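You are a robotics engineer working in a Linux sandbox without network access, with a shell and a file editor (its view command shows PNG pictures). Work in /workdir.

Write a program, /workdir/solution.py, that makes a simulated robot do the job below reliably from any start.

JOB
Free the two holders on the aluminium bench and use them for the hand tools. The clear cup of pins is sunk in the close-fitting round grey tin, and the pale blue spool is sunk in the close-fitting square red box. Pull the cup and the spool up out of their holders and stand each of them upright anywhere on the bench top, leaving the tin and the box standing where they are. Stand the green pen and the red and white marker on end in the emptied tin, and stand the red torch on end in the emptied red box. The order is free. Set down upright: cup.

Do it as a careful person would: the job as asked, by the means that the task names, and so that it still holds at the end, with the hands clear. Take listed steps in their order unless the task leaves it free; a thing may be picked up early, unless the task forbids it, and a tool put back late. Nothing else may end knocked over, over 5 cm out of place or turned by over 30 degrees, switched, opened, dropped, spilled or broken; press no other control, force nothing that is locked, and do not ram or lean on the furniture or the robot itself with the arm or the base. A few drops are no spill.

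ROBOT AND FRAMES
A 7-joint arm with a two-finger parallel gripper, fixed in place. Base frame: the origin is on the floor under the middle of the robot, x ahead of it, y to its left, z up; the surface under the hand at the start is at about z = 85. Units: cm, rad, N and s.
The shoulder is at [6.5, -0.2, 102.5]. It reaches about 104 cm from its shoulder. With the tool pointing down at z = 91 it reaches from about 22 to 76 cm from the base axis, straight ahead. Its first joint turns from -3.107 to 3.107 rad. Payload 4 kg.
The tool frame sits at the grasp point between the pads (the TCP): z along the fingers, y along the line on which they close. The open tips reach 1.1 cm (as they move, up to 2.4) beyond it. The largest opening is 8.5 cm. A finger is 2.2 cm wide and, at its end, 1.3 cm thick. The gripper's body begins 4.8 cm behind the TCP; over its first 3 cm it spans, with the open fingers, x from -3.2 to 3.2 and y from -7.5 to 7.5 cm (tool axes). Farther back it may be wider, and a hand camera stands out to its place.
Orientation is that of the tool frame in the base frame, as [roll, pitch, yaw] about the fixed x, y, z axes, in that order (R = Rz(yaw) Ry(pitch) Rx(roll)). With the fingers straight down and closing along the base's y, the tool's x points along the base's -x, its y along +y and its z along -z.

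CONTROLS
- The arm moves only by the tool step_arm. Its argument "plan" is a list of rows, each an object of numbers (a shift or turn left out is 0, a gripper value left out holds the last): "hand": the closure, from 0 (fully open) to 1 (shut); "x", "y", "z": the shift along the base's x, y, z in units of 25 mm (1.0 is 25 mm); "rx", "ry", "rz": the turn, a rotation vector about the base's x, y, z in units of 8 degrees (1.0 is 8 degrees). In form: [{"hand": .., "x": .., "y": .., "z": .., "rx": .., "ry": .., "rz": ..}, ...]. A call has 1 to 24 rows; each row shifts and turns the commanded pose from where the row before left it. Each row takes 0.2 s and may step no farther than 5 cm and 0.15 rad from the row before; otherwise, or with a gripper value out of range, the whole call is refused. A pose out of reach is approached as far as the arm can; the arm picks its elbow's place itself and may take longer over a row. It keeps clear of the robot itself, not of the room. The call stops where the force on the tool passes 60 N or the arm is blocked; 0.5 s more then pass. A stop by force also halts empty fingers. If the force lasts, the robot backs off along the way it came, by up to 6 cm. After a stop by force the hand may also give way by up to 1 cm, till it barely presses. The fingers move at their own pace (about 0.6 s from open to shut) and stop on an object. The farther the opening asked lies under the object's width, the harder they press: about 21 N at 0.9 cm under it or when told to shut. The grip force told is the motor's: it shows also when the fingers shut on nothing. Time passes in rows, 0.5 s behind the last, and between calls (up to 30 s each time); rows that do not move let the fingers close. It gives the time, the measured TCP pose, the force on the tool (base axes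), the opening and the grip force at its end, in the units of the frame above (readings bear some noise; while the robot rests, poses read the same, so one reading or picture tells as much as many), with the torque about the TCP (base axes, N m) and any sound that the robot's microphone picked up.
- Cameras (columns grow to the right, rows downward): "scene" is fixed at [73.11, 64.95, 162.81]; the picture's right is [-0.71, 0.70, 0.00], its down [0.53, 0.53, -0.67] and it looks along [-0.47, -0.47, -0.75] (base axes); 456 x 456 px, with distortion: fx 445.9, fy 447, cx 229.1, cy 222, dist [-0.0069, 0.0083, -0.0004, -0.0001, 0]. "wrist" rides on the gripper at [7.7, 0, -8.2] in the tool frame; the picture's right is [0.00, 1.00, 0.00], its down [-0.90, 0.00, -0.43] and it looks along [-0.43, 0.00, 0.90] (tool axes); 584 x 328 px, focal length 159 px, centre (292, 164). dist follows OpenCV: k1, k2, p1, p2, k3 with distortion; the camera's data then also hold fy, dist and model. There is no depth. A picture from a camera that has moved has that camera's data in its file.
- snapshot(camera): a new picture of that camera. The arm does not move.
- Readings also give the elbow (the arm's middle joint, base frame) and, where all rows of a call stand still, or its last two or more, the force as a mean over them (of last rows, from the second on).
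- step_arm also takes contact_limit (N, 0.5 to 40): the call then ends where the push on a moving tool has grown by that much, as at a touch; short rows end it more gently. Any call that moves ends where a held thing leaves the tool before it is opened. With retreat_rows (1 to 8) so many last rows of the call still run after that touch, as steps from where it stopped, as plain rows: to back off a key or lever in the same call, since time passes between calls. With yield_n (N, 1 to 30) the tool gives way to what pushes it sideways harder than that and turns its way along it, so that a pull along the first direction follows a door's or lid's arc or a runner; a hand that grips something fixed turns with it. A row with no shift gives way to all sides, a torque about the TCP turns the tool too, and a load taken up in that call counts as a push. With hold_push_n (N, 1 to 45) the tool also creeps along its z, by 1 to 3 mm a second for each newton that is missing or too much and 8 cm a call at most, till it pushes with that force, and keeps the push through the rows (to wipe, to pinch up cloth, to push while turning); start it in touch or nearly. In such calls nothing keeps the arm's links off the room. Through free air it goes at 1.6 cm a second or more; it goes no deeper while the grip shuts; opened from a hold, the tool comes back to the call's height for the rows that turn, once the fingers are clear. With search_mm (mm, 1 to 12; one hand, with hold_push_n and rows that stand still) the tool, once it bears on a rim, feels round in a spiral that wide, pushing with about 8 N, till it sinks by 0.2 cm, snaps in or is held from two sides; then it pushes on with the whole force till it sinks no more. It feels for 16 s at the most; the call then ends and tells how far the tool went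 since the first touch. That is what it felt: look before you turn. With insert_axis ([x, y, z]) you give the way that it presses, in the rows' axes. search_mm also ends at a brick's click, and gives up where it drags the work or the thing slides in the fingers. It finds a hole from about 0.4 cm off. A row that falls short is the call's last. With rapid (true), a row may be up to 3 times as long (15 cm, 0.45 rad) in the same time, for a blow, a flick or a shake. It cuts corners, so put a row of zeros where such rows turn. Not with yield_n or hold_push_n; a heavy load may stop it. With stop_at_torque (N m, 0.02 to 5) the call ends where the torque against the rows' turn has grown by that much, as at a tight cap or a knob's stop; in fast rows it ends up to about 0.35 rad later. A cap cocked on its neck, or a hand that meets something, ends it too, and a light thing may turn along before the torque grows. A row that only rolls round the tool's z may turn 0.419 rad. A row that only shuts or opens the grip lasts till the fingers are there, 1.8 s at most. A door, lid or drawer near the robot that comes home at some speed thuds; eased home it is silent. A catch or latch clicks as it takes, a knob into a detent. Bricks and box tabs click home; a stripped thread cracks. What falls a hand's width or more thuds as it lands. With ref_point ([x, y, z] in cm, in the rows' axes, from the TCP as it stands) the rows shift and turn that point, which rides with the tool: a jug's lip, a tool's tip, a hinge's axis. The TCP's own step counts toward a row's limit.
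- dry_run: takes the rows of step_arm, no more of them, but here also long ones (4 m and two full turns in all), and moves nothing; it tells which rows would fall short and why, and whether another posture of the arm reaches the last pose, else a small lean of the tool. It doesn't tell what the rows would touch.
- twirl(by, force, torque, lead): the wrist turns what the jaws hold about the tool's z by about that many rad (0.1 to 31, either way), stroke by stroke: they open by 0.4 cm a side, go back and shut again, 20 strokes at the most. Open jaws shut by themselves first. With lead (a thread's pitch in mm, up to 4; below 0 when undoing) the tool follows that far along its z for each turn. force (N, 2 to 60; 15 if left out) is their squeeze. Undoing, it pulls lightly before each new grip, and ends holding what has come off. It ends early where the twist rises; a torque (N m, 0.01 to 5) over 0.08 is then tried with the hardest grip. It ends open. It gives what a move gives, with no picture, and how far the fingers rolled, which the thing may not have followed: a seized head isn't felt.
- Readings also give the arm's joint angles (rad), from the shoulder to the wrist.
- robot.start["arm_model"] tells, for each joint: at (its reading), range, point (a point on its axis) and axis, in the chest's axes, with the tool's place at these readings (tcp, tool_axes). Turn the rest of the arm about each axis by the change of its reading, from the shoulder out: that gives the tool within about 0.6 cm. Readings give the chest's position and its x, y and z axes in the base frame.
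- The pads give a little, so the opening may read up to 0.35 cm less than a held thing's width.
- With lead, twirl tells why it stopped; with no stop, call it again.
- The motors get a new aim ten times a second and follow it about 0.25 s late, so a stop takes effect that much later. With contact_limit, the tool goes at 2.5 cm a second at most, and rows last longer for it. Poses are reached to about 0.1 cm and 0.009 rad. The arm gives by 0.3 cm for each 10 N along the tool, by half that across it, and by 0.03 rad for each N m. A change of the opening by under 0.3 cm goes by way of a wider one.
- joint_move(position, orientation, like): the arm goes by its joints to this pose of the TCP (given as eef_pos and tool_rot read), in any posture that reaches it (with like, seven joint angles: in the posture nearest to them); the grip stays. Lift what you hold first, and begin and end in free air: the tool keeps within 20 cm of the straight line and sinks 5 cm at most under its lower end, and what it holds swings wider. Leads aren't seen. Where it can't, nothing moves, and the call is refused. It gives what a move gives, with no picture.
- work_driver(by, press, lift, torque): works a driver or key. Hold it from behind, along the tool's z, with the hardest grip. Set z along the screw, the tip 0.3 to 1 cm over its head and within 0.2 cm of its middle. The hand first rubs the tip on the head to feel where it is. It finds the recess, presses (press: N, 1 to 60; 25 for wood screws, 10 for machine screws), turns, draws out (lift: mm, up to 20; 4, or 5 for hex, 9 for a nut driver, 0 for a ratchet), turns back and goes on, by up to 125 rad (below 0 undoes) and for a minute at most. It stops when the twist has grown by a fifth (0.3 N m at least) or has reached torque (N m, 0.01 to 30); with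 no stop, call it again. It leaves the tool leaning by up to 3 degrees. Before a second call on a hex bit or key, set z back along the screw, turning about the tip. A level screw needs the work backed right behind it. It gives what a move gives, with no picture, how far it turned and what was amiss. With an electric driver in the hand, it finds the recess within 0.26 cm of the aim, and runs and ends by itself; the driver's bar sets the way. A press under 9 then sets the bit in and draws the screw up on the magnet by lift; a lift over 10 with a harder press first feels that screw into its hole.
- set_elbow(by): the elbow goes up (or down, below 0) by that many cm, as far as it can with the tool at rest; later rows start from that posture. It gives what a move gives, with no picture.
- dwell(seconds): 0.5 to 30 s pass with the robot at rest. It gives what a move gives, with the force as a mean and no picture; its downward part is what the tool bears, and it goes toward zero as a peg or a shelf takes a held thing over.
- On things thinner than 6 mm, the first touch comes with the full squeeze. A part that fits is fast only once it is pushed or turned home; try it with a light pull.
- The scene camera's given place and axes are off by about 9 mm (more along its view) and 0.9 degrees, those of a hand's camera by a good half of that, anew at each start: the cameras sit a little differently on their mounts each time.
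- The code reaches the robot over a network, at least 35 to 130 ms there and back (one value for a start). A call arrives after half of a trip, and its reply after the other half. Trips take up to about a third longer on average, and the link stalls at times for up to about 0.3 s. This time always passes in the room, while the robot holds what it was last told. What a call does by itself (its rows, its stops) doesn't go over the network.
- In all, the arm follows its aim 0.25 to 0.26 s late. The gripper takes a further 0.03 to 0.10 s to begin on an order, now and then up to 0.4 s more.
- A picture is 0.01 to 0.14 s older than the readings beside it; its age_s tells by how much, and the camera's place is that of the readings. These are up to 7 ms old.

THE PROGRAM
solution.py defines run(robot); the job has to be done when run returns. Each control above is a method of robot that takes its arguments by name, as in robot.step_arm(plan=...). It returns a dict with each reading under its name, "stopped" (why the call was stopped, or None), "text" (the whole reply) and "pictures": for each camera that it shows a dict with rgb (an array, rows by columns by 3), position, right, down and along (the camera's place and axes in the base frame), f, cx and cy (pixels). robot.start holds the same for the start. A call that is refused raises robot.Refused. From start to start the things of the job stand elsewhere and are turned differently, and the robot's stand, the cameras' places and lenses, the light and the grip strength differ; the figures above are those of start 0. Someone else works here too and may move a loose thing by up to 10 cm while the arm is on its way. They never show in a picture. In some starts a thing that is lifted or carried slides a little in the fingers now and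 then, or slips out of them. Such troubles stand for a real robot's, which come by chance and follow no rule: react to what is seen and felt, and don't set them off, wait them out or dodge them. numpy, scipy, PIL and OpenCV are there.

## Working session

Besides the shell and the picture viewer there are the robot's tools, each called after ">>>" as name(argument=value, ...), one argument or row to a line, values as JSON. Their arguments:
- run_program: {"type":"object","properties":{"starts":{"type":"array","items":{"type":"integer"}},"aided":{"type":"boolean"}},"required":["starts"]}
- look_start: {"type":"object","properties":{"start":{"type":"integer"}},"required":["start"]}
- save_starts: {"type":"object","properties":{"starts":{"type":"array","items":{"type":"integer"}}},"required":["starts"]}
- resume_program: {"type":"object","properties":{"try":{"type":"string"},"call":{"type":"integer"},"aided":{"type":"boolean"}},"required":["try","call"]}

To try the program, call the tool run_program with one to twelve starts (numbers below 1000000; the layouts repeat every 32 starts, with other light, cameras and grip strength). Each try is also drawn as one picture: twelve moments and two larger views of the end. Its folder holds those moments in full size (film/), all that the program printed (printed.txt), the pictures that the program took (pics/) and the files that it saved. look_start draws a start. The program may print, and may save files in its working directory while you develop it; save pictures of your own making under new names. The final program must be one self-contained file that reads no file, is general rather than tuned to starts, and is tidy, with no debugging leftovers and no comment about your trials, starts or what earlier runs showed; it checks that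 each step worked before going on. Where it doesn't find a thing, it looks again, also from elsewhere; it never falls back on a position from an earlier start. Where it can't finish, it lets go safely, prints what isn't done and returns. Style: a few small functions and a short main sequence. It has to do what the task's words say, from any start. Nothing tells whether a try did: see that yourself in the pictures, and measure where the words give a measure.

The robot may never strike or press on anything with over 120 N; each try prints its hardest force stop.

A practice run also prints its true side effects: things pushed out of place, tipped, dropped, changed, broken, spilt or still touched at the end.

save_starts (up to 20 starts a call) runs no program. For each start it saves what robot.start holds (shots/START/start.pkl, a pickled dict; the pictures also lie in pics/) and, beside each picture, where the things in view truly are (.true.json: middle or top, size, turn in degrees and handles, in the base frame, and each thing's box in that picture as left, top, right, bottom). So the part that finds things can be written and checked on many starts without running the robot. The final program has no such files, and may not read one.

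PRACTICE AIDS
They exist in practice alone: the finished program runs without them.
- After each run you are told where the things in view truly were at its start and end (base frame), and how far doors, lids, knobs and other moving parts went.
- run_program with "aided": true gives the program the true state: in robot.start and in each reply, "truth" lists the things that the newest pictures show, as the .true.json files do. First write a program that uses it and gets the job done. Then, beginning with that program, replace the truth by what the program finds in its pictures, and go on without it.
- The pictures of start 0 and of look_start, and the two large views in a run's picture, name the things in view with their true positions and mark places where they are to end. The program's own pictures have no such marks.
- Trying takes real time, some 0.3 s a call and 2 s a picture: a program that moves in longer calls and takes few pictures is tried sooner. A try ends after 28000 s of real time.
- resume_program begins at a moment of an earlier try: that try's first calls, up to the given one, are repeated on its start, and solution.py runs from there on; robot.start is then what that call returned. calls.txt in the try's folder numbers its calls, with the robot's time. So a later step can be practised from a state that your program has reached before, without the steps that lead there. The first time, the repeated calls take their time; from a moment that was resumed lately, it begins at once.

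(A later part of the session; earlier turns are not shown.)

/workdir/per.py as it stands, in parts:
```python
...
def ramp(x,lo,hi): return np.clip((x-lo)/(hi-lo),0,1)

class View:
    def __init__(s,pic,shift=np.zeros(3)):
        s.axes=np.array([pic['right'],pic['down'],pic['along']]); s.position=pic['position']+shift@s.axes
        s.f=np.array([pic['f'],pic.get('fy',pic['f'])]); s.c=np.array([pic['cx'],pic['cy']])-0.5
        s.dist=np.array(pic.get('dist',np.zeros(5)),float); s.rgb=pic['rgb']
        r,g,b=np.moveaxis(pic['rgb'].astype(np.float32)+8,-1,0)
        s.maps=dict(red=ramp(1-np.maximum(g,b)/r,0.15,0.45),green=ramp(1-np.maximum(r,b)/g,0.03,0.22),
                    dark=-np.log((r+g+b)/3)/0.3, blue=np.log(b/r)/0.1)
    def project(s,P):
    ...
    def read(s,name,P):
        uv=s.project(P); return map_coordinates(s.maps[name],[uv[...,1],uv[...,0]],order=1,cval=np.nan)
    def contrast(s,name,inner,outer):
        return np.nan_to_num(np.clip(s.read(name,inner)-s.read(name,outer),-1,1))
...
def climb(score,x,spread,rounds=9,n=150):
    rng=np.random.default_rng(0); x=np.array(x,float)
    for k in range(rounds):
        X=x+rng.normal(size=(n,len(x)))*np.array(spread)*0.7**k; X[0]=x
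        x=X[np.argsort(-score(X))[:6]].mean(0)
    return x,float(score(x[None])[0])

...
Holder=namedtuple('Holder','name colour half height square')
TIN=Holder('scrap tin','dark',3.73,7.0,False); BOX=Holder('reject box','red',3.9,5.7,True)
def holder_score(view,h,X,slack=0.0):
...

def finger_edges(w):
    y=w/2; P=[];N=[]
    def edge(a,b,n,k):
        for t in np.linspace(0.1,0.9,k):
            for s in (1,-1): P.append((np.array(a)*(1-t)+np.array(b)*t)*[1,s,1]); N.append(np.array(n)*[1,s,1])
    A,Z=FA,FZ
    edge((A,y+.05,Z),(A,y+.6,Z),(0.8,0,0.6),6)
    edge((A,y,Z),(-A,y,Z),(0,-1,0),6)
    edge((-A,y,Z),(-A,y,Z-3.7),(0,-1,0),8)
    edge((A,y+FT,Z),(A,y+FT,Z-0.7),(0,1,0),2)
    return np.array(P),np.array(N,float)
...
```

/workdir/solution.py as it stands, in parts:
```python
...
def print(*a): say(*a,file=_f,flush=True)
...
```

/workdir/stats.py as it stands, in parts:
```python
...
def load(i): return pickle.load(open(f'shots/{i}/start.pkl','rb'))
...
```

View /workdir/pics/a.png

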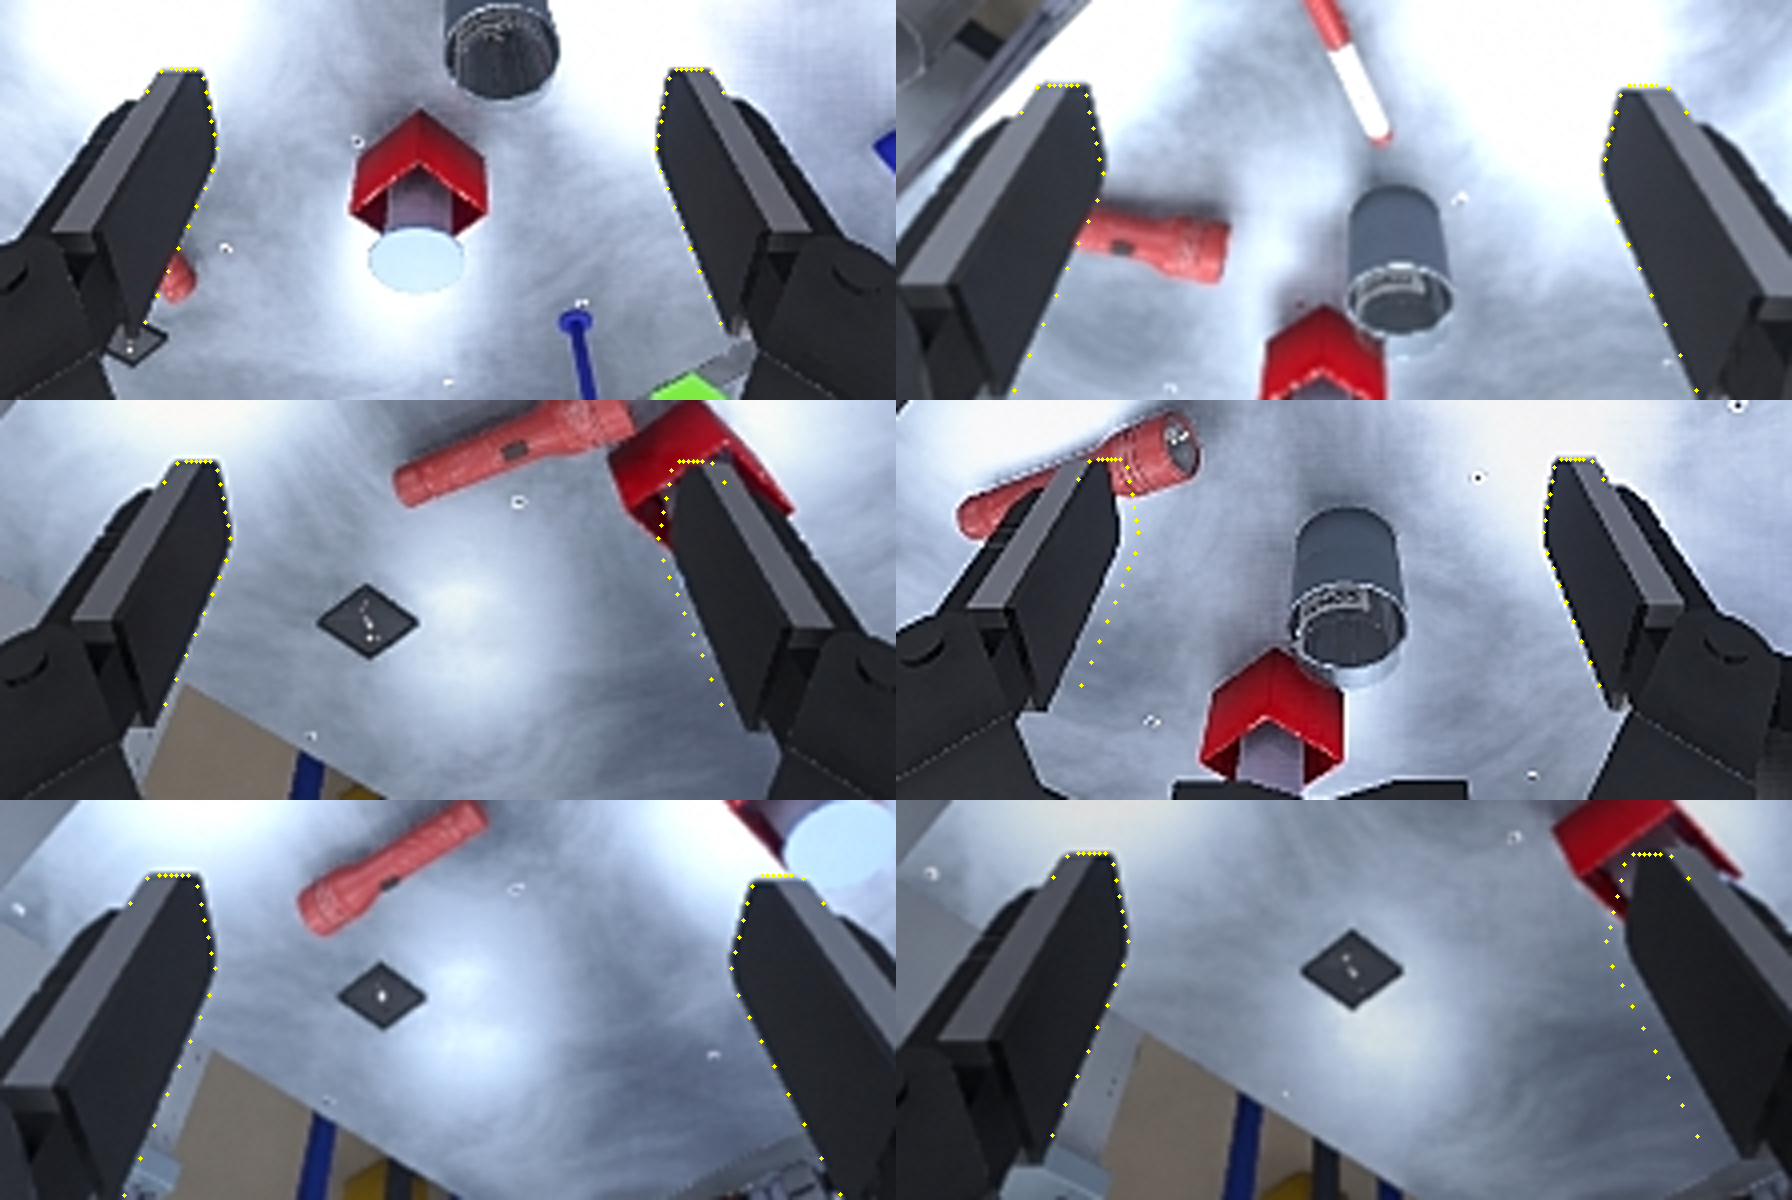

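```bash
cd /workdir; python3 - <<'E'
s=open('per.py').read()
s=s.replace("dark=-np.log((r+g+b)/3)/0.3,","crimson=ramp(1-np.maximum(g,b)/r,0.35,0.7),black=-np.maximum(np.maximum(r,g),b).clip(50,170)/70,dark=-np.log((r+g+b)/3)/0.3,")
s=s.replace("Holder('reject box','red'","Holder('reject box','crimson'")
a=s.index("def finger_edges")
s=s[:a]+'''FP=np.array([1.05,1.0,0.7,0.0,1.05,0.0])
def finger_edges(w,FP=FP):
    A,Z,T,dy,B,dy2=FP; y=w/2+dy
    E=[((A,y+.1,Z),(A,y+.55,Z),(0.8,0,0.6),8),((A,y,Z),(-B,y,Z),(0,-1,0),6),((-B,y,Z),(-B,y+dy2,Z-3.5),(0,-1,0),10),((A,y+T,Z),(A,y+T,Z-0.7),(0,1,0),2)]
    P=np.vstack([np.linspace(a,b,k+2)[1:-1] for a,b,n,k in E]); N=np.vstack([[n]*k for a,b,n,k in E])
    return np.vstack([P,P*[1,-1,1]]),np.vstack([N,N*[1,-1,1]])
def calibrate(pic,tool_p,tool_R,w,FP=FP,x0=None):
    v=View(pic); P,N=finger_edges(w,FP); P=tool_p+P@tool_R.T; N=N@tool_R.T
    def score(X,gaps):
        Q=P-(X@v.axes)[:,None]; return np.mean([v.contrast('black',Q-g*N,Q+g*N).mean(1) for g in gaps],0)
    if x0 is None: x0,_=climb(lambda X:score(X,(0.15,0.3,0.5)),np.zeros(3),[0.5,0.5,1.0],8,600)
    return climb(lambda X:score(X,(0.05,0.1)),x0,[0.08,0.08,0.16],8,150)
'''
open('per.py','w').write(s)
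E
cat > t3.py <<'E'
from per import *
from stats import load,truth
from scipy.spatial.transform import Rotation
D=[]
for i in range(40):
    s=load(i); R=Rotation.from_euler('xyz',s['tool_rot']).as_matrix(); p=np.array(s['eef_pos'])
    D.append((s['pictures']['wrist'],p,R,s['width']))
FPn=FP.copy()
for it in range(3):
    C=[calibrate(*d,FPn) for d in D]; X=np.array([c[0] for c in C])
    print(FPn.round(3),'mean',X.mean(0).round(2),'sd',X.std(0).round(2),'score',np.round([c[1] for c in C],2).tolist() if it==2 else np.mean([c[1] for c in C]))
    V=[View(d[0],x) for d,x in zip(D,X)]
    def sc(F):
        o=[]
        for f in F:
            t=0
            for v,d in zip(V,D):
                P,N=finger_edges(d[3],f); P=d[1]+P@d[2].T; N=N@d[2].T; t+=sum(v.contrast('black',P-g*N,P+g*N).mean() for g in (0.05,0.1))
            o.append(t)
        return np.array(o)
    if it<2: FPn,_=climb(sc,FPn,[0.04,0.04,0.05,0,0.04,0.05],6,40)
L=__import__('pickle').load(open('runs/004_start0/log.pkl','rb'))
for c,r,p,rot in L[:12:2]:
    R=Rotation.from_euler('xyz',rot).as_matrix(); pic=r['pictures']['wrist']; print((R.T@(pic['position']-p)).round(2),calibrate(pic,np.array(p),R,8.53,FPn))
E
python3 t3.py
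```

```text
[1.05 1.   0.7  0.   1.05 0.  ] mean [-0.07 -0.12 -0.04] sd [0.27 0.32 0.56] score 0.7941167861223221
[ 0.964  1.072  0.766  0.     0.979 -0.   ] mean [-0.07 -0.12 -0.06] sd [0.27 0.32 0.56] score 0.8586884289979935
[ 0.936  1.098  0.789  0.     0.945 -0.018] mean [-0.07 -0.12 -0.06] sd [0.27 0.32 0.56] score [0.9, 0.8, 0.87, 0.78, 0.85, 0.93, 0.93, 0.85, 0.88, 0.85, 0.92, 0.74, 0.76, 0.85, 0.89, 0.81, 0.73, 0.91, 0.97, 0.89, 0.97, 0.91, 0.86, 0.81, 0.94, 0.85, 0.85, 0.92, 0.83, 0.82, 0.86, 0.96, 0.94, 0.77, 0.85, 0.82, 0.84, 0.92, 0.91, 0.89]
[ 7.61  0.05 -8.11] (array([ 0.1917146 , -0.41080457, -0.50764888]), 0.8995200395584106)
[ 7.61  0.06 -8.11] (array([ 0.16477751, -0.40135276, -0.50557326]), 0.9134732484817505)
[ 7.66  0.07 -8.06] (array([ 0.16800404, -0.33690704, -0.55594069]), 0.9307178258895874)
[ 7.64  0.06 -8.07] (array([ 0.19138425, -0.35266018, -0.5624134 ]), 0.9443086385726929)
[ 7.59  0.04 -8.06] (array([ 0.20603155, -0.40778785, -0.59225357]), 0.8967397809028625)
[ 7.6   0.05 -8.09] (array([ 0.18796178, -0.40596824, -0.53314272]), 0.866823673248291)
```

```bash
cd /workdir && ls -la && cat v0.py
```

```text
total 124
drwxr-xr-x  6 agent agent  4096 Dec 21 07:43 .
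drwxr-xr-x 22 root  root   4096 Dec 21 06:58 ..
-rw-r--r--  1 agent agent   216 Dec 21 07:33 log.txt
-rw-r--r--  1 agent agent   660 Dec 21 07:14 mk.py
-rw-r--r--  1 agent agent  1096 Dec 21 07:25 mock0.py
-rw-r--r--  1 agent agent  1178 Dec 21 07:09 mont.py
-rw-r--r--  1 agent agent  6578 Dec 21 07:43 per.py
drwxr-xr-x  2 agent agent  4096 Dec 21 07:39 pics
-rw-r--r--  1 agent agent  1602 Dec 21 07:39 rect.py
drwxr-xr-x 19 agent agent  4096 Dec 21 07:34 runs
-rw-r--r--  1 agent agent   337 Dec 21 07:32 short.py
drwxr-xr-x 42 agent agent  4096 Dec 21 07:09 shots
-rw-r--r--  1 agent agent 10801 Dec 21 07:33 solution.py
drwxr-xr-x  3 agent agent  4096 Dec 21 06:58 start0
-rw-r--r--  1 agent agent  1306 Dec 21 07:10 stats.py
-rw-r--r--  1 agent agent   744 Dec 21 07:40 t1.py
-rw-r--r--  1 agent agent   755 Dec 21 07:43 t2.py
-rw-r--r--  1 agent agent  1175 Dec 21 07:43 t3.py
-rw-r--r--  1 agent agent 28242 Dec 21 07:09 truth.txt
-rw-r--r--  1 agent agent 10490 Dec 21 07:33 v0.py
import numpy as np, pickle, time
from scipy.spatial.transform import Rotation

BENCH=85.0
UP=np.array([0,0,1.])
def unit(v): return v/np.linalg.norm(v,axis=-1,keepdims=True)
def heading(a): return np.array([np.cos(a),np.sin(a),0.])
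def turn(v): return Rotation.from_rotvec(v).as_matrix()
def tip(w): return np.interp(w,[2.1,4.25,6.1,8.5],[2.42,2.2,1.88,1.07])

class Kin:
    def __init__(s,start):
        m=start['arm_model']; o=np.array(start['chest position']); C=np.array(start['chest axes'])
        s.at=np.array(m['at']); s.lo,s.hi=np.array(m['range']).T
        s.points=o+np.array(m['point'])@C; s.axes=unit(np.array(m['axis'])@C)
        s.tcp=o+np.array(m['tcp'])@C; s.R=(np.array(m['tool_axes'])@C).T
    def forward(s,q):
        R=np.tile(np.eye(3),(len(q),1,1)); t=np.zeros((len(q),3)); P=[];A=[]
        for i,(p,a) in enumerate(zip(s.points,s.axes)):
            P.append(R@p+t); A.append(R@a)
            R=R@turn(np.outer(q[:,i]-s.at[i],a)); t=P[-1]-R@p
        return np.stack(P,1),np.stack(A,1),R@s.tcp+t,R@s.R
    def solve(s,p,R,q,n=40):
        q=q.copy()
        for k in range(n):
            P,A,pp,RR=s.forward(q)
            e=np.hstack([(p-pp)/30,Rotation.from_matrix(R@RR.transpose(0,2,1)).as_rotvec()])
            J=np.concatenate([np.cross(A,pp[:,None]-P)/30,A],2)
            pull=np.zeros_like(q); pull[:,2]=-0.3*q[:,2]*(k<n-8)
            e2=e-np.einsum('nij,ni->nj',J,pull)
            d=(J@np.linalg.solve(J.transpose(0,2,1)@J+1e-3*np.eye(6),e2[...,None]))[...,0]+pull
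            q+=d/np.maximum(1,np.abs(d).max(1,keepdims=True)/0.5)
            q=(q+np.pi)%(2*np.pi)-np.pi; q[:,3]=np.clip(q[:,3],0.1,2.9)
        return q,np.linalg.norm(e,axis=1)<0.005
    def postures(s,p,R):
        w=p-31*R[:,:,2]-s.points[1]
        q=np.tile([0,0.5,0,1.4,0,1.1,0.],(len(p),1)); q[:,0]=np.arctan2(w[:,1],w[:,0])
        RR=s.forward(q)[3]; M=RR.transpose(0,2,1)@R
        q[:,6]=-np.arctan2(M[:,1,0]-M[:,0,1],M[:,0,0]+M[:,1,1])
        return s.solve(p,R,q)
    def strain(s,q,ok):
        m=np.minimum(q-s.lo,s.hi-q); m[:,3]=np.minimum(m[:,3],q[:,3]-0.25)
        c=(np.clip(0.35-m,0,None)/0.2)**2
        return np.where(ok&(m.min(1)>0.03),c.sum(1)+0.2*q[:,4]**2+(np.clip(0.35-abs(q[:,5]),0,None)/0.35)**2,1e3)

def balls(w):
    b=[(0,y*(w/2+0.6),tip(w)-1.6,1.2) for y in(-1,1)]+[(0,y*(w/2+1.7),-2.5,1.8) for y in(-1,1)]+[(0,y*(0.15*w+4.2),-6.3,2.2) for y in (-1,1)]
    b+=[(0,0,-8.5,3.8)]+[(0,0,z,4.7) for z in(-13,-18,-24,-31)]+[(8.2,0,-9.3,3.0),(6.5,2.5,-17,3),(6.5,-2.5,-17,3)]
    return np.array(b)
def clearance(kin,q,w,obs,load=None):
    P,A,p,R=kin.forward(q); b=balls(w)
    if load is not None: b=np.vstack([b,load])
    c=p[:,None]+np.einsum('nij,kj->nki',R,b[:,:3]); r=b[:,3]
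    f=np.stack([P[:,3]+(P[:,5]-P[:,3])*t for t in (0,.33,.66)],1)
    c=np.concatenate([c,f],1); r=np.r_[r,5,5,5]
    g=(c[:,4:,2]-BENCH-r[4:]).min(1)
    if len(obs):
        obs=np.array(obs)
        dh=np.linalg.norm(c[:,:,None,:2]-obs[:,:2],axis=-1)-obs[:,2]; dv=c[:,:,None,2]-obs[:,3]
        d=np.hypot(np.clip(dh,0,None),np.clip(dv,0,None))+np.minimum(np.maximum(dh,dv),0)-r[:,None]
        g=np.minimum(g,d.min((1,2)))
    return g

class Bot:
    def __init__(s,robot):
        s.robot=robot; s.r=robot.start; s.kin=Kin(robot.start); s.T={}; s.upd(s.r); s.log=[]
    def upd(s,r):
        for t in r.get('truth',[]): s.T[t['name']]=t
    @property
    def p(s): return np.array(s.r['eef_pos'])
    @property
    def R(s): return Rotation.from_euler('xyz',s.r['tool_rot']).as_matrix()
    def snap(s,c='wrist'):
        r=s.robot.snapshot(camera=c); s.upd(r); return r
    def show(s,tag):
        r=s.r; print('  ',tag,'t',r['t'],r['eef_pos'],'w',r['width'],r['finger_force'],'F',r['force'],'M',r['torque'],'q',r['joint angles'],r['stopped'], [l for l in r['text'].split('\n') if 'sound' in l or 'hear' in l])
    def line(s,p,R=None,step=3.0,**kw):
        R=s.R if R is None else R
        d=p-s.p; w=Rotation.from_matrix(R@s.R.T).as_rotvec()
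        n=int(max(1,np.ceil(max(np.linalg.norm(d)/step,np.linalg.norm(w)/0.12))))
        row=dict(zip(['x','y','z','rx','ry','rz'],map(float,[*(d/n/2.5),*(w/n/np.radians(8))])))
        while n>0:
            s.r=s.robot.step_arm(plan=[row]*min(n,24),**kw); n-=24
            if s.r['stopped']: break
        s.show('line err %.2f'%np.linalg.norm(s.p-p))
    def follow(s,ps,Rs,**kw):
        ps=np.vstack([s.p,ps]); Rs=np.concatenate([s.R[None],Rs]); rows=[]
        for i in range(len(ps)-1):
            d=ps[i+1]-ps[i]; w=Rotation.from_matrix(Rs[i+1]@Rs[i].T).as_rotvec()
            n=int(max(1,np.ceil(max(np.linalg.norm(d)/4.5,np.linalg.norm(w)/0.145))))
            rows+=[dict(zip(['x','y','z','rx','ry','rz'],map(float,[*(d/n/2.5),*(w/n/np.radians(8))])))]*n
        for i in range(0,len(rows),24):
            s.r=s.robot.step_arm(plan=rows[i:i+24],**kw)
            if s.r['stopped']: break
    def swing(s,p,R,obs,load=None):
        q1=s.kin.postures(p[None],R[None])[0][0]; q0=np.array(s.r['joint angles'])
        t=np.linspace(0,1,41)[:,None]; q=q0+(q1-q0)*t
        _,_,ps,Rs=s.kin.forward(q)
        n=int(np.ceil(max(np.linalg.norm(np.diff(ps,axis=0),axis=1).sum()/3.5,Rotation.from_matrix(Rs[1:]@Rs[:-1].transpose(0,2,1)).magnitude().sum()/0.12)))+1
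        t=np.linspace(0,1,n+1)[:,None]; q=q0+(q1-q0)*t
        need=np.zeros(len(q)); w=s.r['width']
        ends=clearance(s.kin,q[[0,-1]],w,obs,load); want=np.minimum(4,np.minimum(ends[0]+20*t[:,0],ends[1]+20*(1-t[:,0])))-0.01
        for k in range(20):
            qq=q.copy(); qq[:,1]-=need
            need+=0.03*(clearance(s.kin,qq,w,obs,load)<want)
        i=np.arange(len(q)); need=(need[None]-0.04*abs(i[:,None]-i)).max(1)
        q[:,1]-=need
        _,_,ps,Rs=s.kin.forward(q)
        s.follow(np.vstack([ps[int(need[0]==0):],p]),np.concatenate([Rs[int(need[0]==0):],R[None]]))
        s.show('swing n %d lift %.2f err %.2f like %s'%(n,need.max(),np.linalg.norm(s.p-p),np.round(q1,2)))
    def grip(s,w):
        s.r=s.robot.step_arm(plan=[{'hand':float(np.clip(1-w/8.53,0,1))}]); s.show('grip %.1f'%w)
    def obs(s,skip):
        return [(*t['centre'][:2],t['size'][0]/2 if t['foot_top_z'][1]>90 and t['size'][0]<9 else 2.5,t['foot_top_z'][1]) for n,t in s.T.items() if 'foot_top_z' in t and n not in skip]
    def cost(s,p,R,w,obs,lift):
        c=0
        for h in (0,lift):
            q,ok=s.kin.postures(p+h*UP,R); c=c+s.kin.strain(q,ok)+(np.clip(4-clearance(s.kin,q,w,obs),0,None)/1.5)**2
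        return c
    def truth(s,*names):
        s.snap('scene'); s.snap('wrist')
        for n in names: print('   TRUTH',s.T.get(n))

def frame(z,y): return np.column_stack([np.cross(y,z),y,z])

def lift_out(b,name,holder,dia,z,rise,spot):
    c=np.array([*b.T[name]['centre'][:2],z])
    C=[(a,t) for a in np.radians(range(0,360,15)) for t in np.radians([0,10,20,30,40])]
    R=np.array([frame(np.sin(t)*heading(a)-np.cos(t)*UP,s*heading(a+np.pi/2)) for a,t in C for s in (1,-1)])
    tilt=np.repeat([t for a,t in C],2)
    cost=b.cost(np.tile(c,(len(R),1)),R,8.5,b.obs([name,holder]),rise)+6*tilt+b.cost(np.tile([*spot,z],(len(R),1)),R,8.5,b.obs([name,holder]),rise)
    i=cost.argmin(); R=R[i]; print(name,'tilt',np.degrees(tilt[i]),cost[i])
    b.swing(c+10*UP,R,b.obs([])); b.snap(); b.line(c+4*UP,R); b.snap(); b.line(c,R,step=0.5,contact_limit=5); b.grip(0); b.snap()
    b.line(c+rise*UP,R,step=0.8); b.truth(name,holder)
    g=np.array([*spot,z+rise]); b.line(g,R,step=2); b.line(g-(rise-0.6)*UP,R,step=1.5); b.line(g-(rise+1.2)*UP,R,step=0.2,contact_limit=3); b.truth(name)
    b.grip(8.5); b.line(b.p+6*UP,R); b.truth(name,holder)

def stand(b,name,holder,length,dia,zaxis,grasp,off,ends):
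    t=b.T[name]; c=np.array([*t['centre'][:2],BENCH+zaxis]); a0=heading(np.radians(t['yaw']))
    h=np.array([*b.T[holder]['centre'][:2],BENCH+0.4]); rim=b.T[holder]['foot_top_z'][1]
    best=None; yaws=np.radians(range(0,360,15))
    for e in ends:
        a=e*a0
        for th in np.radians([0,10,20,30]):
            for side in (1,-1):
                z=np.sin(th)*a-np.cos(th)*UP; y=side*np.cross(z,a); y=unit(y); R=frame(z,y)
                g=c+a*(length/2-grasp)
                low=tip(dia)*np.cos(th)+1.1*np.sin(th)
                up=max(low+0.12-zaxis,0.3)
                p=g-z*up/np.cos(th)
                c1=b.cost(p[None],R[None],dia+2.5,b.obs([name]),12)[0]
                foot=R.T@(g+a*grasp-p)
                Q=np.array([np.column_stack([-UP,heading(w),np.cross(-UP,heading(w))])@np.column_stack([a,-UP,np.cross(a,-UP)]).T for w in yaws])
                R2=Q@R; p2=h-R2@foot
                c2=b.cost(p2,R2,dia+2,b.obs([name]),9)
                i=c2.argmin(); tot=c1+c2[i]
                if best is None or tot<best[0]: best=(tot,p,R,p2[i],R2[i],e,np.degrees(th),side,c1,c2[i],np.degrees(yaws[i]))
    tot,p,R,p2,R2=best[:5]; print(name,best[5:])
    b.grip(dia+2.5)
    b.swing(p+10*UP,R,b.obs([])); b.line(p+5*UP,R); b.snap(); b.line(p+0.6*UP,R); b.line(p,R,step=0.2,contact_limit=4); b.grip(0); b.snap()
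    b.line(p+5*UP,R,step=1); b.truth(name)
    a=best[5]*a0; load=np.array([[*(R.T@(c+a*u-p)),max(dia/2,zaxis)+0.3] for u in np.linspace(-length/2,length/2,6)])
    inhand=lambda: print('   INHAND',np.round(b.R.T@(np.array(b.T[name]['centre'])-b.p)-R.T@(c-p),2)); inhand()
    fw=unit(R2[:,2]*[1,1,0]); p2=p2+off*fw
    b.swing(p2+9*UP,R2,b.obs([name]),load); b.truth(name); inhand()
    b.line(p2+1*UP,R2,step=1.5); b.line(p2-0.6*UP,R2,step=0.2,contact_limit=2.5); b.truth(name)
    b.grip(dia+2); b.truth(name)
    b.line(b.p-7*R2[:,2],R2,step=1.5); b.line(b.p+8*UP,R2); b.truth(name,holder)

def run(robot):
    b=Bot(robot)
    tin=np.array(b.T['scrap tin']['centre'][:2]); box=np.array(b.T['reject box']['centre'][:2])
    def spot(c):
        P=np.array([c+d*heading(a)[:2] for d in (12,15,18,21) for a in np.radians(range(0,360,15))])
        g=np.min([np.linalg.norm(P-t['centre'][:2],axis=1)-(t['size'][0]/2 if 'size' in t else 12) for t in b.T.values() if 'centre' in t],0)
        sc=np.minimum(g,11)-0.1*np.linalg.norm(P-c,axis=1)-100*(P.sum(1)<50)-100*(P.sum(1)>112)-100*(np.linalg.norm(P-[6,0],axis=1)>70)+0.05*np.linalg.norm(P,axis=1)
        return P[sc.argmax()]
    lift_out(b,'pin cup','scrap tin',6.1,94.2,8,spot(tin))
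    lift_out(b,'sleeving spool','reject box',6.8,94.0,7,spot(box))
    stand(b,'torch','reject box',16.7,3.0,1.8,10.0,0,[1])
    stand(b,'pen','scrap tin',14.2,1.0,0.5,10.8,1.0,[1,-1])
    stand(b,'marker pen','scrap tin',13.5,1.8,0.9,10.5,-1.2,[1,-1])
```

```bash
cd /workdir && cat per.py && cat t1.py && cat stats.py && cat mk.py && cat short.py
```

```text
import numpy as np, cv2
from collections import namedtuple
from scipy.ndimage import map_coordinates
BENCH=85.0; UP=np.array([0,0,1.]); SHOULDER=np.array([6.5,0,102.5])
def unit(v): return v/np.linalg.norm(v,axis=-1,keepdims=True)
def heading(a):
    a=np.asarray(a,float); return np.stack([np.cos(a),np.sin(a),0*a],-1)
def ramp(x,lo,hi): return np.clip((x-lo)/(hi-lo),0,1)

class View:
    def __init__(s,pic,shift=np.zeros(3)):
        s.axes=np.array([pic['right'],pic['down'],pic['along']]); s.position=pic['position']+shift@s.axes
        s.f=np.array([pic['f'],pic.get('fy',pic['f'])]); s.c=np.array([pic['cx'],pic['cy']])-0.5
        s.dist=np.array(pic.get('dist',np.zeros(5)),float); s.rgb=pic['rgb']
        r,g,b=np.moveaxis(pic['rgb'].astype(np.float32)+8,-1,0)
        s.maps=dict(red=ramp(1-np.maximum(g,b)/r,0.15,0.45),green=ramp(1-np.maximum(r,b)/g,0.03,0.22),
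                    crimson=ramp(1-np.maximum(g,b)/r,0.35,0.7),black=-np.maximum(np.maximum(r,g),b).clip(50,170)/70,dark=-np.log((r+g+b)/3)/0.3, blue=np.log(b/r)/0.1)
    def project(s,P):
        d=(P-s.position)@s.axes.T; u=d[...,:2]/np.maximum(d[...,2:],1e-3)
        r2=np.minimum((u*u).sum(-1,keepdims=True),1)
        return s.c+s.f*u*(1+s.dist[0]*r2+s.dist[1]*r2*r2)
    def read(s,name,P):
        uv=s.project(P); return map_coordinates(s.maps[name],[uv[...,1],uv[...,0]],order=1,cval=np.nan)
    def contrast(s,name,inner,outer):
        return np.nan_to_num(np.clip(s.read(name,inner)-s.read(name,outer),-1,1))
    def pixel(s,P): return np.linalg.norm(P-s.position,axis=-1)/s.f[0]

def climb(score,x,spread,rounds=9,n=150):
    rng=np.random.default_rng(0); x=np.array(x,float)
    for k in range(rounds):
        X=x+rng.normal(size=(n,len(x)))*np.array(spread)*0.7**k; X[0]=x
        x=X[np.argsort(-score(X))[:6]].mean(0)
    return x,float(score(x[None])[0])

Tool=namedtuple('Tool','name length lying slope bands')
TORCH=Tool('torch',16.7,1.93,0.06,[('red',-8.35,2.4,1.45),('red',4.4,8.35,2.2)])
MARKER=Tool('marker pen',13.5,0.88,0.0,[('red',-6.75,-5.9,0.82),('red',2.3,6.75,0.9)])
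PEN=Tool('pen',14.2,0.5,0.0,[('dark',-5.3,-2.0,0.5),('green',-2.0,6.1,0.5)])

def tool_score(view,tool,centre,axis,slack=0.0):
    ray=unit(centre-view.position); side=np.cross(axis,ray); sine=np.maximum(np.linalg.norm(side,axis=-1,keepdims=True),0.3); side=side/sine
    cot=np.abs((axis*ray).sum(-1,keepdims=True))/sine
    gap=np.maximum(1.1*view.pixel(centre),slack)[:,None]
    scores=[]
    for colour,a,b,r in tool.bands:
        s=np.linspace(a,b,int((b-a)/0.8)+3)[1:-1]
        mid=centre[:,None]+s[:,None]*axis[:,None]
        inner=np.maximum(r-gap,0)*side; outer=(r+gap)*side
        e=[view.contrast(colour,mid+k*inner[:,None],mid+k*outer[:,None]) for k in (-1,1)]
        edge=(np.minimum(*e)*0.5+0.25*(e[0]+e[1])).mean(1)
        ends=[]
        for t,k in ((a,-1),(b,1)):
            if colour=='dark' or (tool is TORCH and abs(t)<8): continue
            ends.append(view.contrast(colour,centre+(t-k*np.minimum(gap/sine,(b-a)/2))*axis,centre+(t+k*(gap/sine+r*cot))*axis))
        scores.append(0.7*edge+0.3*np.mean(ends,0) if ends else edge)
    w=np.sqrt([b-a for _,a,b,_ in tool.bands])
    return w@np.array(scores)/w.sum()

def lying(tool,X):
    return np.c_[X[:,:2],np.full(len(X),BENCH+tool.lying)],unit(heading(X[:,2])+tool.slope*UP)

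def grid(z,step,near=None,radius=16):
    x,y=np.meshgrid(np.arange(-25,100,step),np.arange(-45,95,step)); P=np.stack([x,y,0*x+z],-1).reshape(-1,3)
    d=np.linalg.norm((P-SHOULDER)[:,:2],axis=1); keep=(d>17)&(d<90)
    if near is not None: keep&=np.linalg.norm(P[:,:2]-near[:2],axis=1)<radius
    return P[keep]

def best_peak(score,X,spread,tries=3):
    s=score(X,0.5); found=[]
    for _ in range(tries):
        i=s.argmax(); x,_=climb(lambda Y:score(Y,0.4),X[i],spread,4,80); found.append(climb(lambda Y:score(Y,0),x,np.array(spread)*0.6))
        s=np.where(np.linalg.norm(X[:,:2]-X[i,:2],axis=1)<2,-9,s)
    return max(found,key=lambda f:f[1])

def find_tool(view,tool,near=None):
    colour,a,b,_=tool.bands[-1]; P=grid(BENCH+tool.lying,0.6,near); P=P[view.read(colour,P)>0.4]
    if not len(P): return None,0
    yaw=np.tile(np.radians(np.arange(0,360,7.5)),len(P)); X=np.c_[np.repeat(P,48,0)[:,:2]-(a+b)/2*heading(yaw)[:,:2],yaw]
    return best_peak(lambda Y,k:tool_score(view,tool,*lying(tool,Y),k),X,[0.5,0.5,0.08])

Holder=namedtuple('Holder','name colour half height square')
TIN=Holder('scrap tin','dark',3.73,7.0,False); BOX=Holder('reject box','crimson',3.9,5.7,True)
def holder_score(view,h,X,slack=0.0):
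    if h.square:
        a=X[:,2:]+np.repeat(np.arange(4)*np.pi/2,8); t=np.tile(np.linspace(-0.85,0.85,8),4)[:,None]
        n=heading(a); rim=h.half*(n+t*np.cross(UP,n))
    else:
        n=heading(np.linspace(0,2*np.pi,40,endpoint=False))[None]; rim=h.half*n
    P=np.c_[X[:,:2],np.full(len(X),BENCH)][:,None]+rim
    facing=((view.position-P)*n).sum(-1)/np.linalg.norm((view.position-P)[...,:2],axis=-1).clip(5)
    P=P+UP*(h.height*(facing<0 if h.square else ramp(facing,0.3,-0.3)))[...,None]
    gap=np.maximum(1.2*view.pixel(P),slack)[...,None]
    return view.contrast(h.colour,P-gap*n,P+gap*n).mean(1)
def find_holder(view,h,near=None):
    P=grid(BENCH+h.height/2,0.7,near)
    if h.square:
        P=P[np.fmax(view.read('red',P),view.read('red',P-UP*h.height/2))>-1]
        P=P[np.nan_to_num(np.mean([view.read('red',P+3*heading(a)) for a in np.arange(8)*np.pi/4],0))>0.2]
    else: P=P[np.isfinite(view.read('dark',P))]
    if not len(P): return None,0
    yaws=np.radians(np.arange(0,90,15)) if h.square else [0]
    X=np.c_[np.repeat(P,len(yaws),0)[:,:2],np.tile(yaws,len(P))]
    return best_peak(lambda Y,k:holder_score(view,h,Y,k),X,[0.5,0.5,0.1*h.square])

FP=np.array([1.05,1.0,0.7,0.0,1.05,0.0])
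def finger_edges(w,FP=FP):
    A,Z,T,dy,B,dy2=FP; y=w/2+dy
    E=[((A,y+.1,Z),(A,y+.55,Z),(0.8,0,0.6),8),((A,y,Z),(-B,y,Z),(0,-1,0),6),((-B,y,Z),(-B,y+dy2,Z-3.5),(0,-1,0),10),((A,y+T,Z),(A,y+T,Z-0.7),(0,1,0),2)]
    P=np.vstack([np.linspace(a,b,k+2)[1:-1] for a,b,n,k in E]); N=np.vstack([[n]*k for a,b,n,k in E])
    return np.vstack([P,P*[1,-1,1]]),np.vstack([N,N*[1,-1,1]])
def calibrate(pic,tool_p,tool_R,w,FP=FP,x0=None):
    v=View(pic); P,N=finger_edges(w,FP); P=tool_p+P@tool_R.T; N=N@tool_R.T
    def score(X,gaps):
        Q=P-(X@v.axes)[:,None]; return np.mean([v.contrast('black',Q-g*N,Q+g*N).mean(1) for g in gaps],0)
    if x0 is None: x0,_=climb(lambda X:score(X,(0.15,0.3,0.5)),np.zeros(3),[0.5,0.5,1.0],8,600)
    return climb(lambda X:score(X,(0.05,0.1)),x0,[0.08,0.08,0.16],8,150)
from per import *
from stats import load,truth
from scipy.spatial.transform import Rotation
import time,sys
for i in range(40):
    s=load(i); T=truth(i); out='%2d'%i; t0=time.time()
    v=View(s['pictures']['scene'])
    for th in (TIN,BOX,TORCH,MARKER,PEN):
        x,sc=(find_holder if isinstance(th,Holder) else find_tool)(v,th); t=T[th.name]
        m=90 if th is BOX else 360
        dy=(np.degrees(x[2])-t['yaw']-(180 if th is PEN else 0)+m/2)%m-m/2
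        out+=' |%5.1f %5.1f %4.0f %.2f'%(*(x[:2]-t['centre'][:2]),0 if th is TIN else dy,sc)
    c,sc=calibrate(s['pictures']['wrist'],np.array(s['eef_pos']),Rotation.from_euler('xyz',s['tool_rot']).as_matrix(),s['width'])
    print(out,np.round(c,2),'%.2f'%sc,'%.1fs'%(time.time()-t0))
import pickle, numpy as np, cv2, json
def load(i): return pickle.load(open(f'shots/{i}/start.pkl','rb'))
def truth(i):
    T={}
    for c in ('wrist','scene'):
        for t in json.load(open(f'shots/{i}/pics/000_{c}.true.json'))['things']: T[t['name']]=t
    return T
if __name__=='__main__':
  for i in range(40):
    T=truth(i); s=load(i)
    f=lambda n: '%6.1f %6.1f %5.0f'%(*T[n]['centre'][:2],T[n]['yaw']) if n in T else ' '*19
    print('%2d'%i,'tin',f('scrap tin'),'| box',f('reject box'),'| pen',f('pen'),'| mk',f('marker pen'),'| to',f('torch'),'|',T.get('aluminium bench top',{}).get('top'), s['eef_pos'])
  names=set()
  for i in range(40):
    for n,t in truth(i).items(): names.add((n,str(t.get('size'))))
  print(sorted(names))
  rows=[]
  for n in ['scrap tin','reject box','torch','marker pen','pen']:
    row=[]
    for i in [0,1,7,10,25,28]:
        T=truth(i); im=load(i)['pictures']['scene']['rgb']
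        b=T[n]['box']; cx,cy=(b[0]+b[2])//2,(b[1]+b[3])//2-(8 if n in('scrap tin','reject box') else 0)
        r=42 if n in('scrap tin','reject box') else 55
        c=cv2.getRectSubPix(im,(2*r,2*r),(float(cx),float(cy)))
        row.append(cv2.resize(c,(300,300),interpolation=cv2.INTER_CUBIC))
    rows.append(np.hstack(row))
  cv2.imwrite('pics/zoom.png',np.vstack(rows)[:,:,::-1])
import sys, cv2, numpy as np, glob, os
# usage: mk.py out cols scale files...
out,cols,sc=sys.argv[1],int(sys.argv[2]),float(sys.argv[3])
ims=[]
for f in sys.argv[4:]:
    im=cv2.imread(f); im=cv2.resize(im,None,fx=sc,fy=sc,interpolation=cv2.INTER_CUBIC if sc>1 else cv2.INTER_AREA)
    cv2.putText(im,'/'.join(f.split('/')[-3::2])[:-4],(3,14),0,0.45,(0,255,255),1); ims.append(im)
H=max(i.shape[0] for i in ims); W=max(i.shape[1] for i in ims)
ims=[cv2.copyMakeBorder(i,0,H-i.shape[0],0,W-i.shape[1],0) for i in ims]
while len(ims)%cols: ims.append(np.zeros_like(ims[0]))
cv2.imwrite(out,np.vstack([np.hstack(ims[i:i+cols]) for i in range(0,len(ims),cols)]))
import sys,re
for l in open(sys.argv[1]):
    l=re.sub(r"'size': \[[^]]*\], |, 'handles.*|np.float64|'name': |'centre': |'foot_top_z': |None \[\]| M \[[^]]*\]|; the commanded.*|the force on the tool changed by as much as was asked",'',l.rstrip())
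    if len(sys.argv)<3: l=re.sub(r" q \[[^]]*\]| like \[[^]]*\]",'',l)
    print(l[:170])
```

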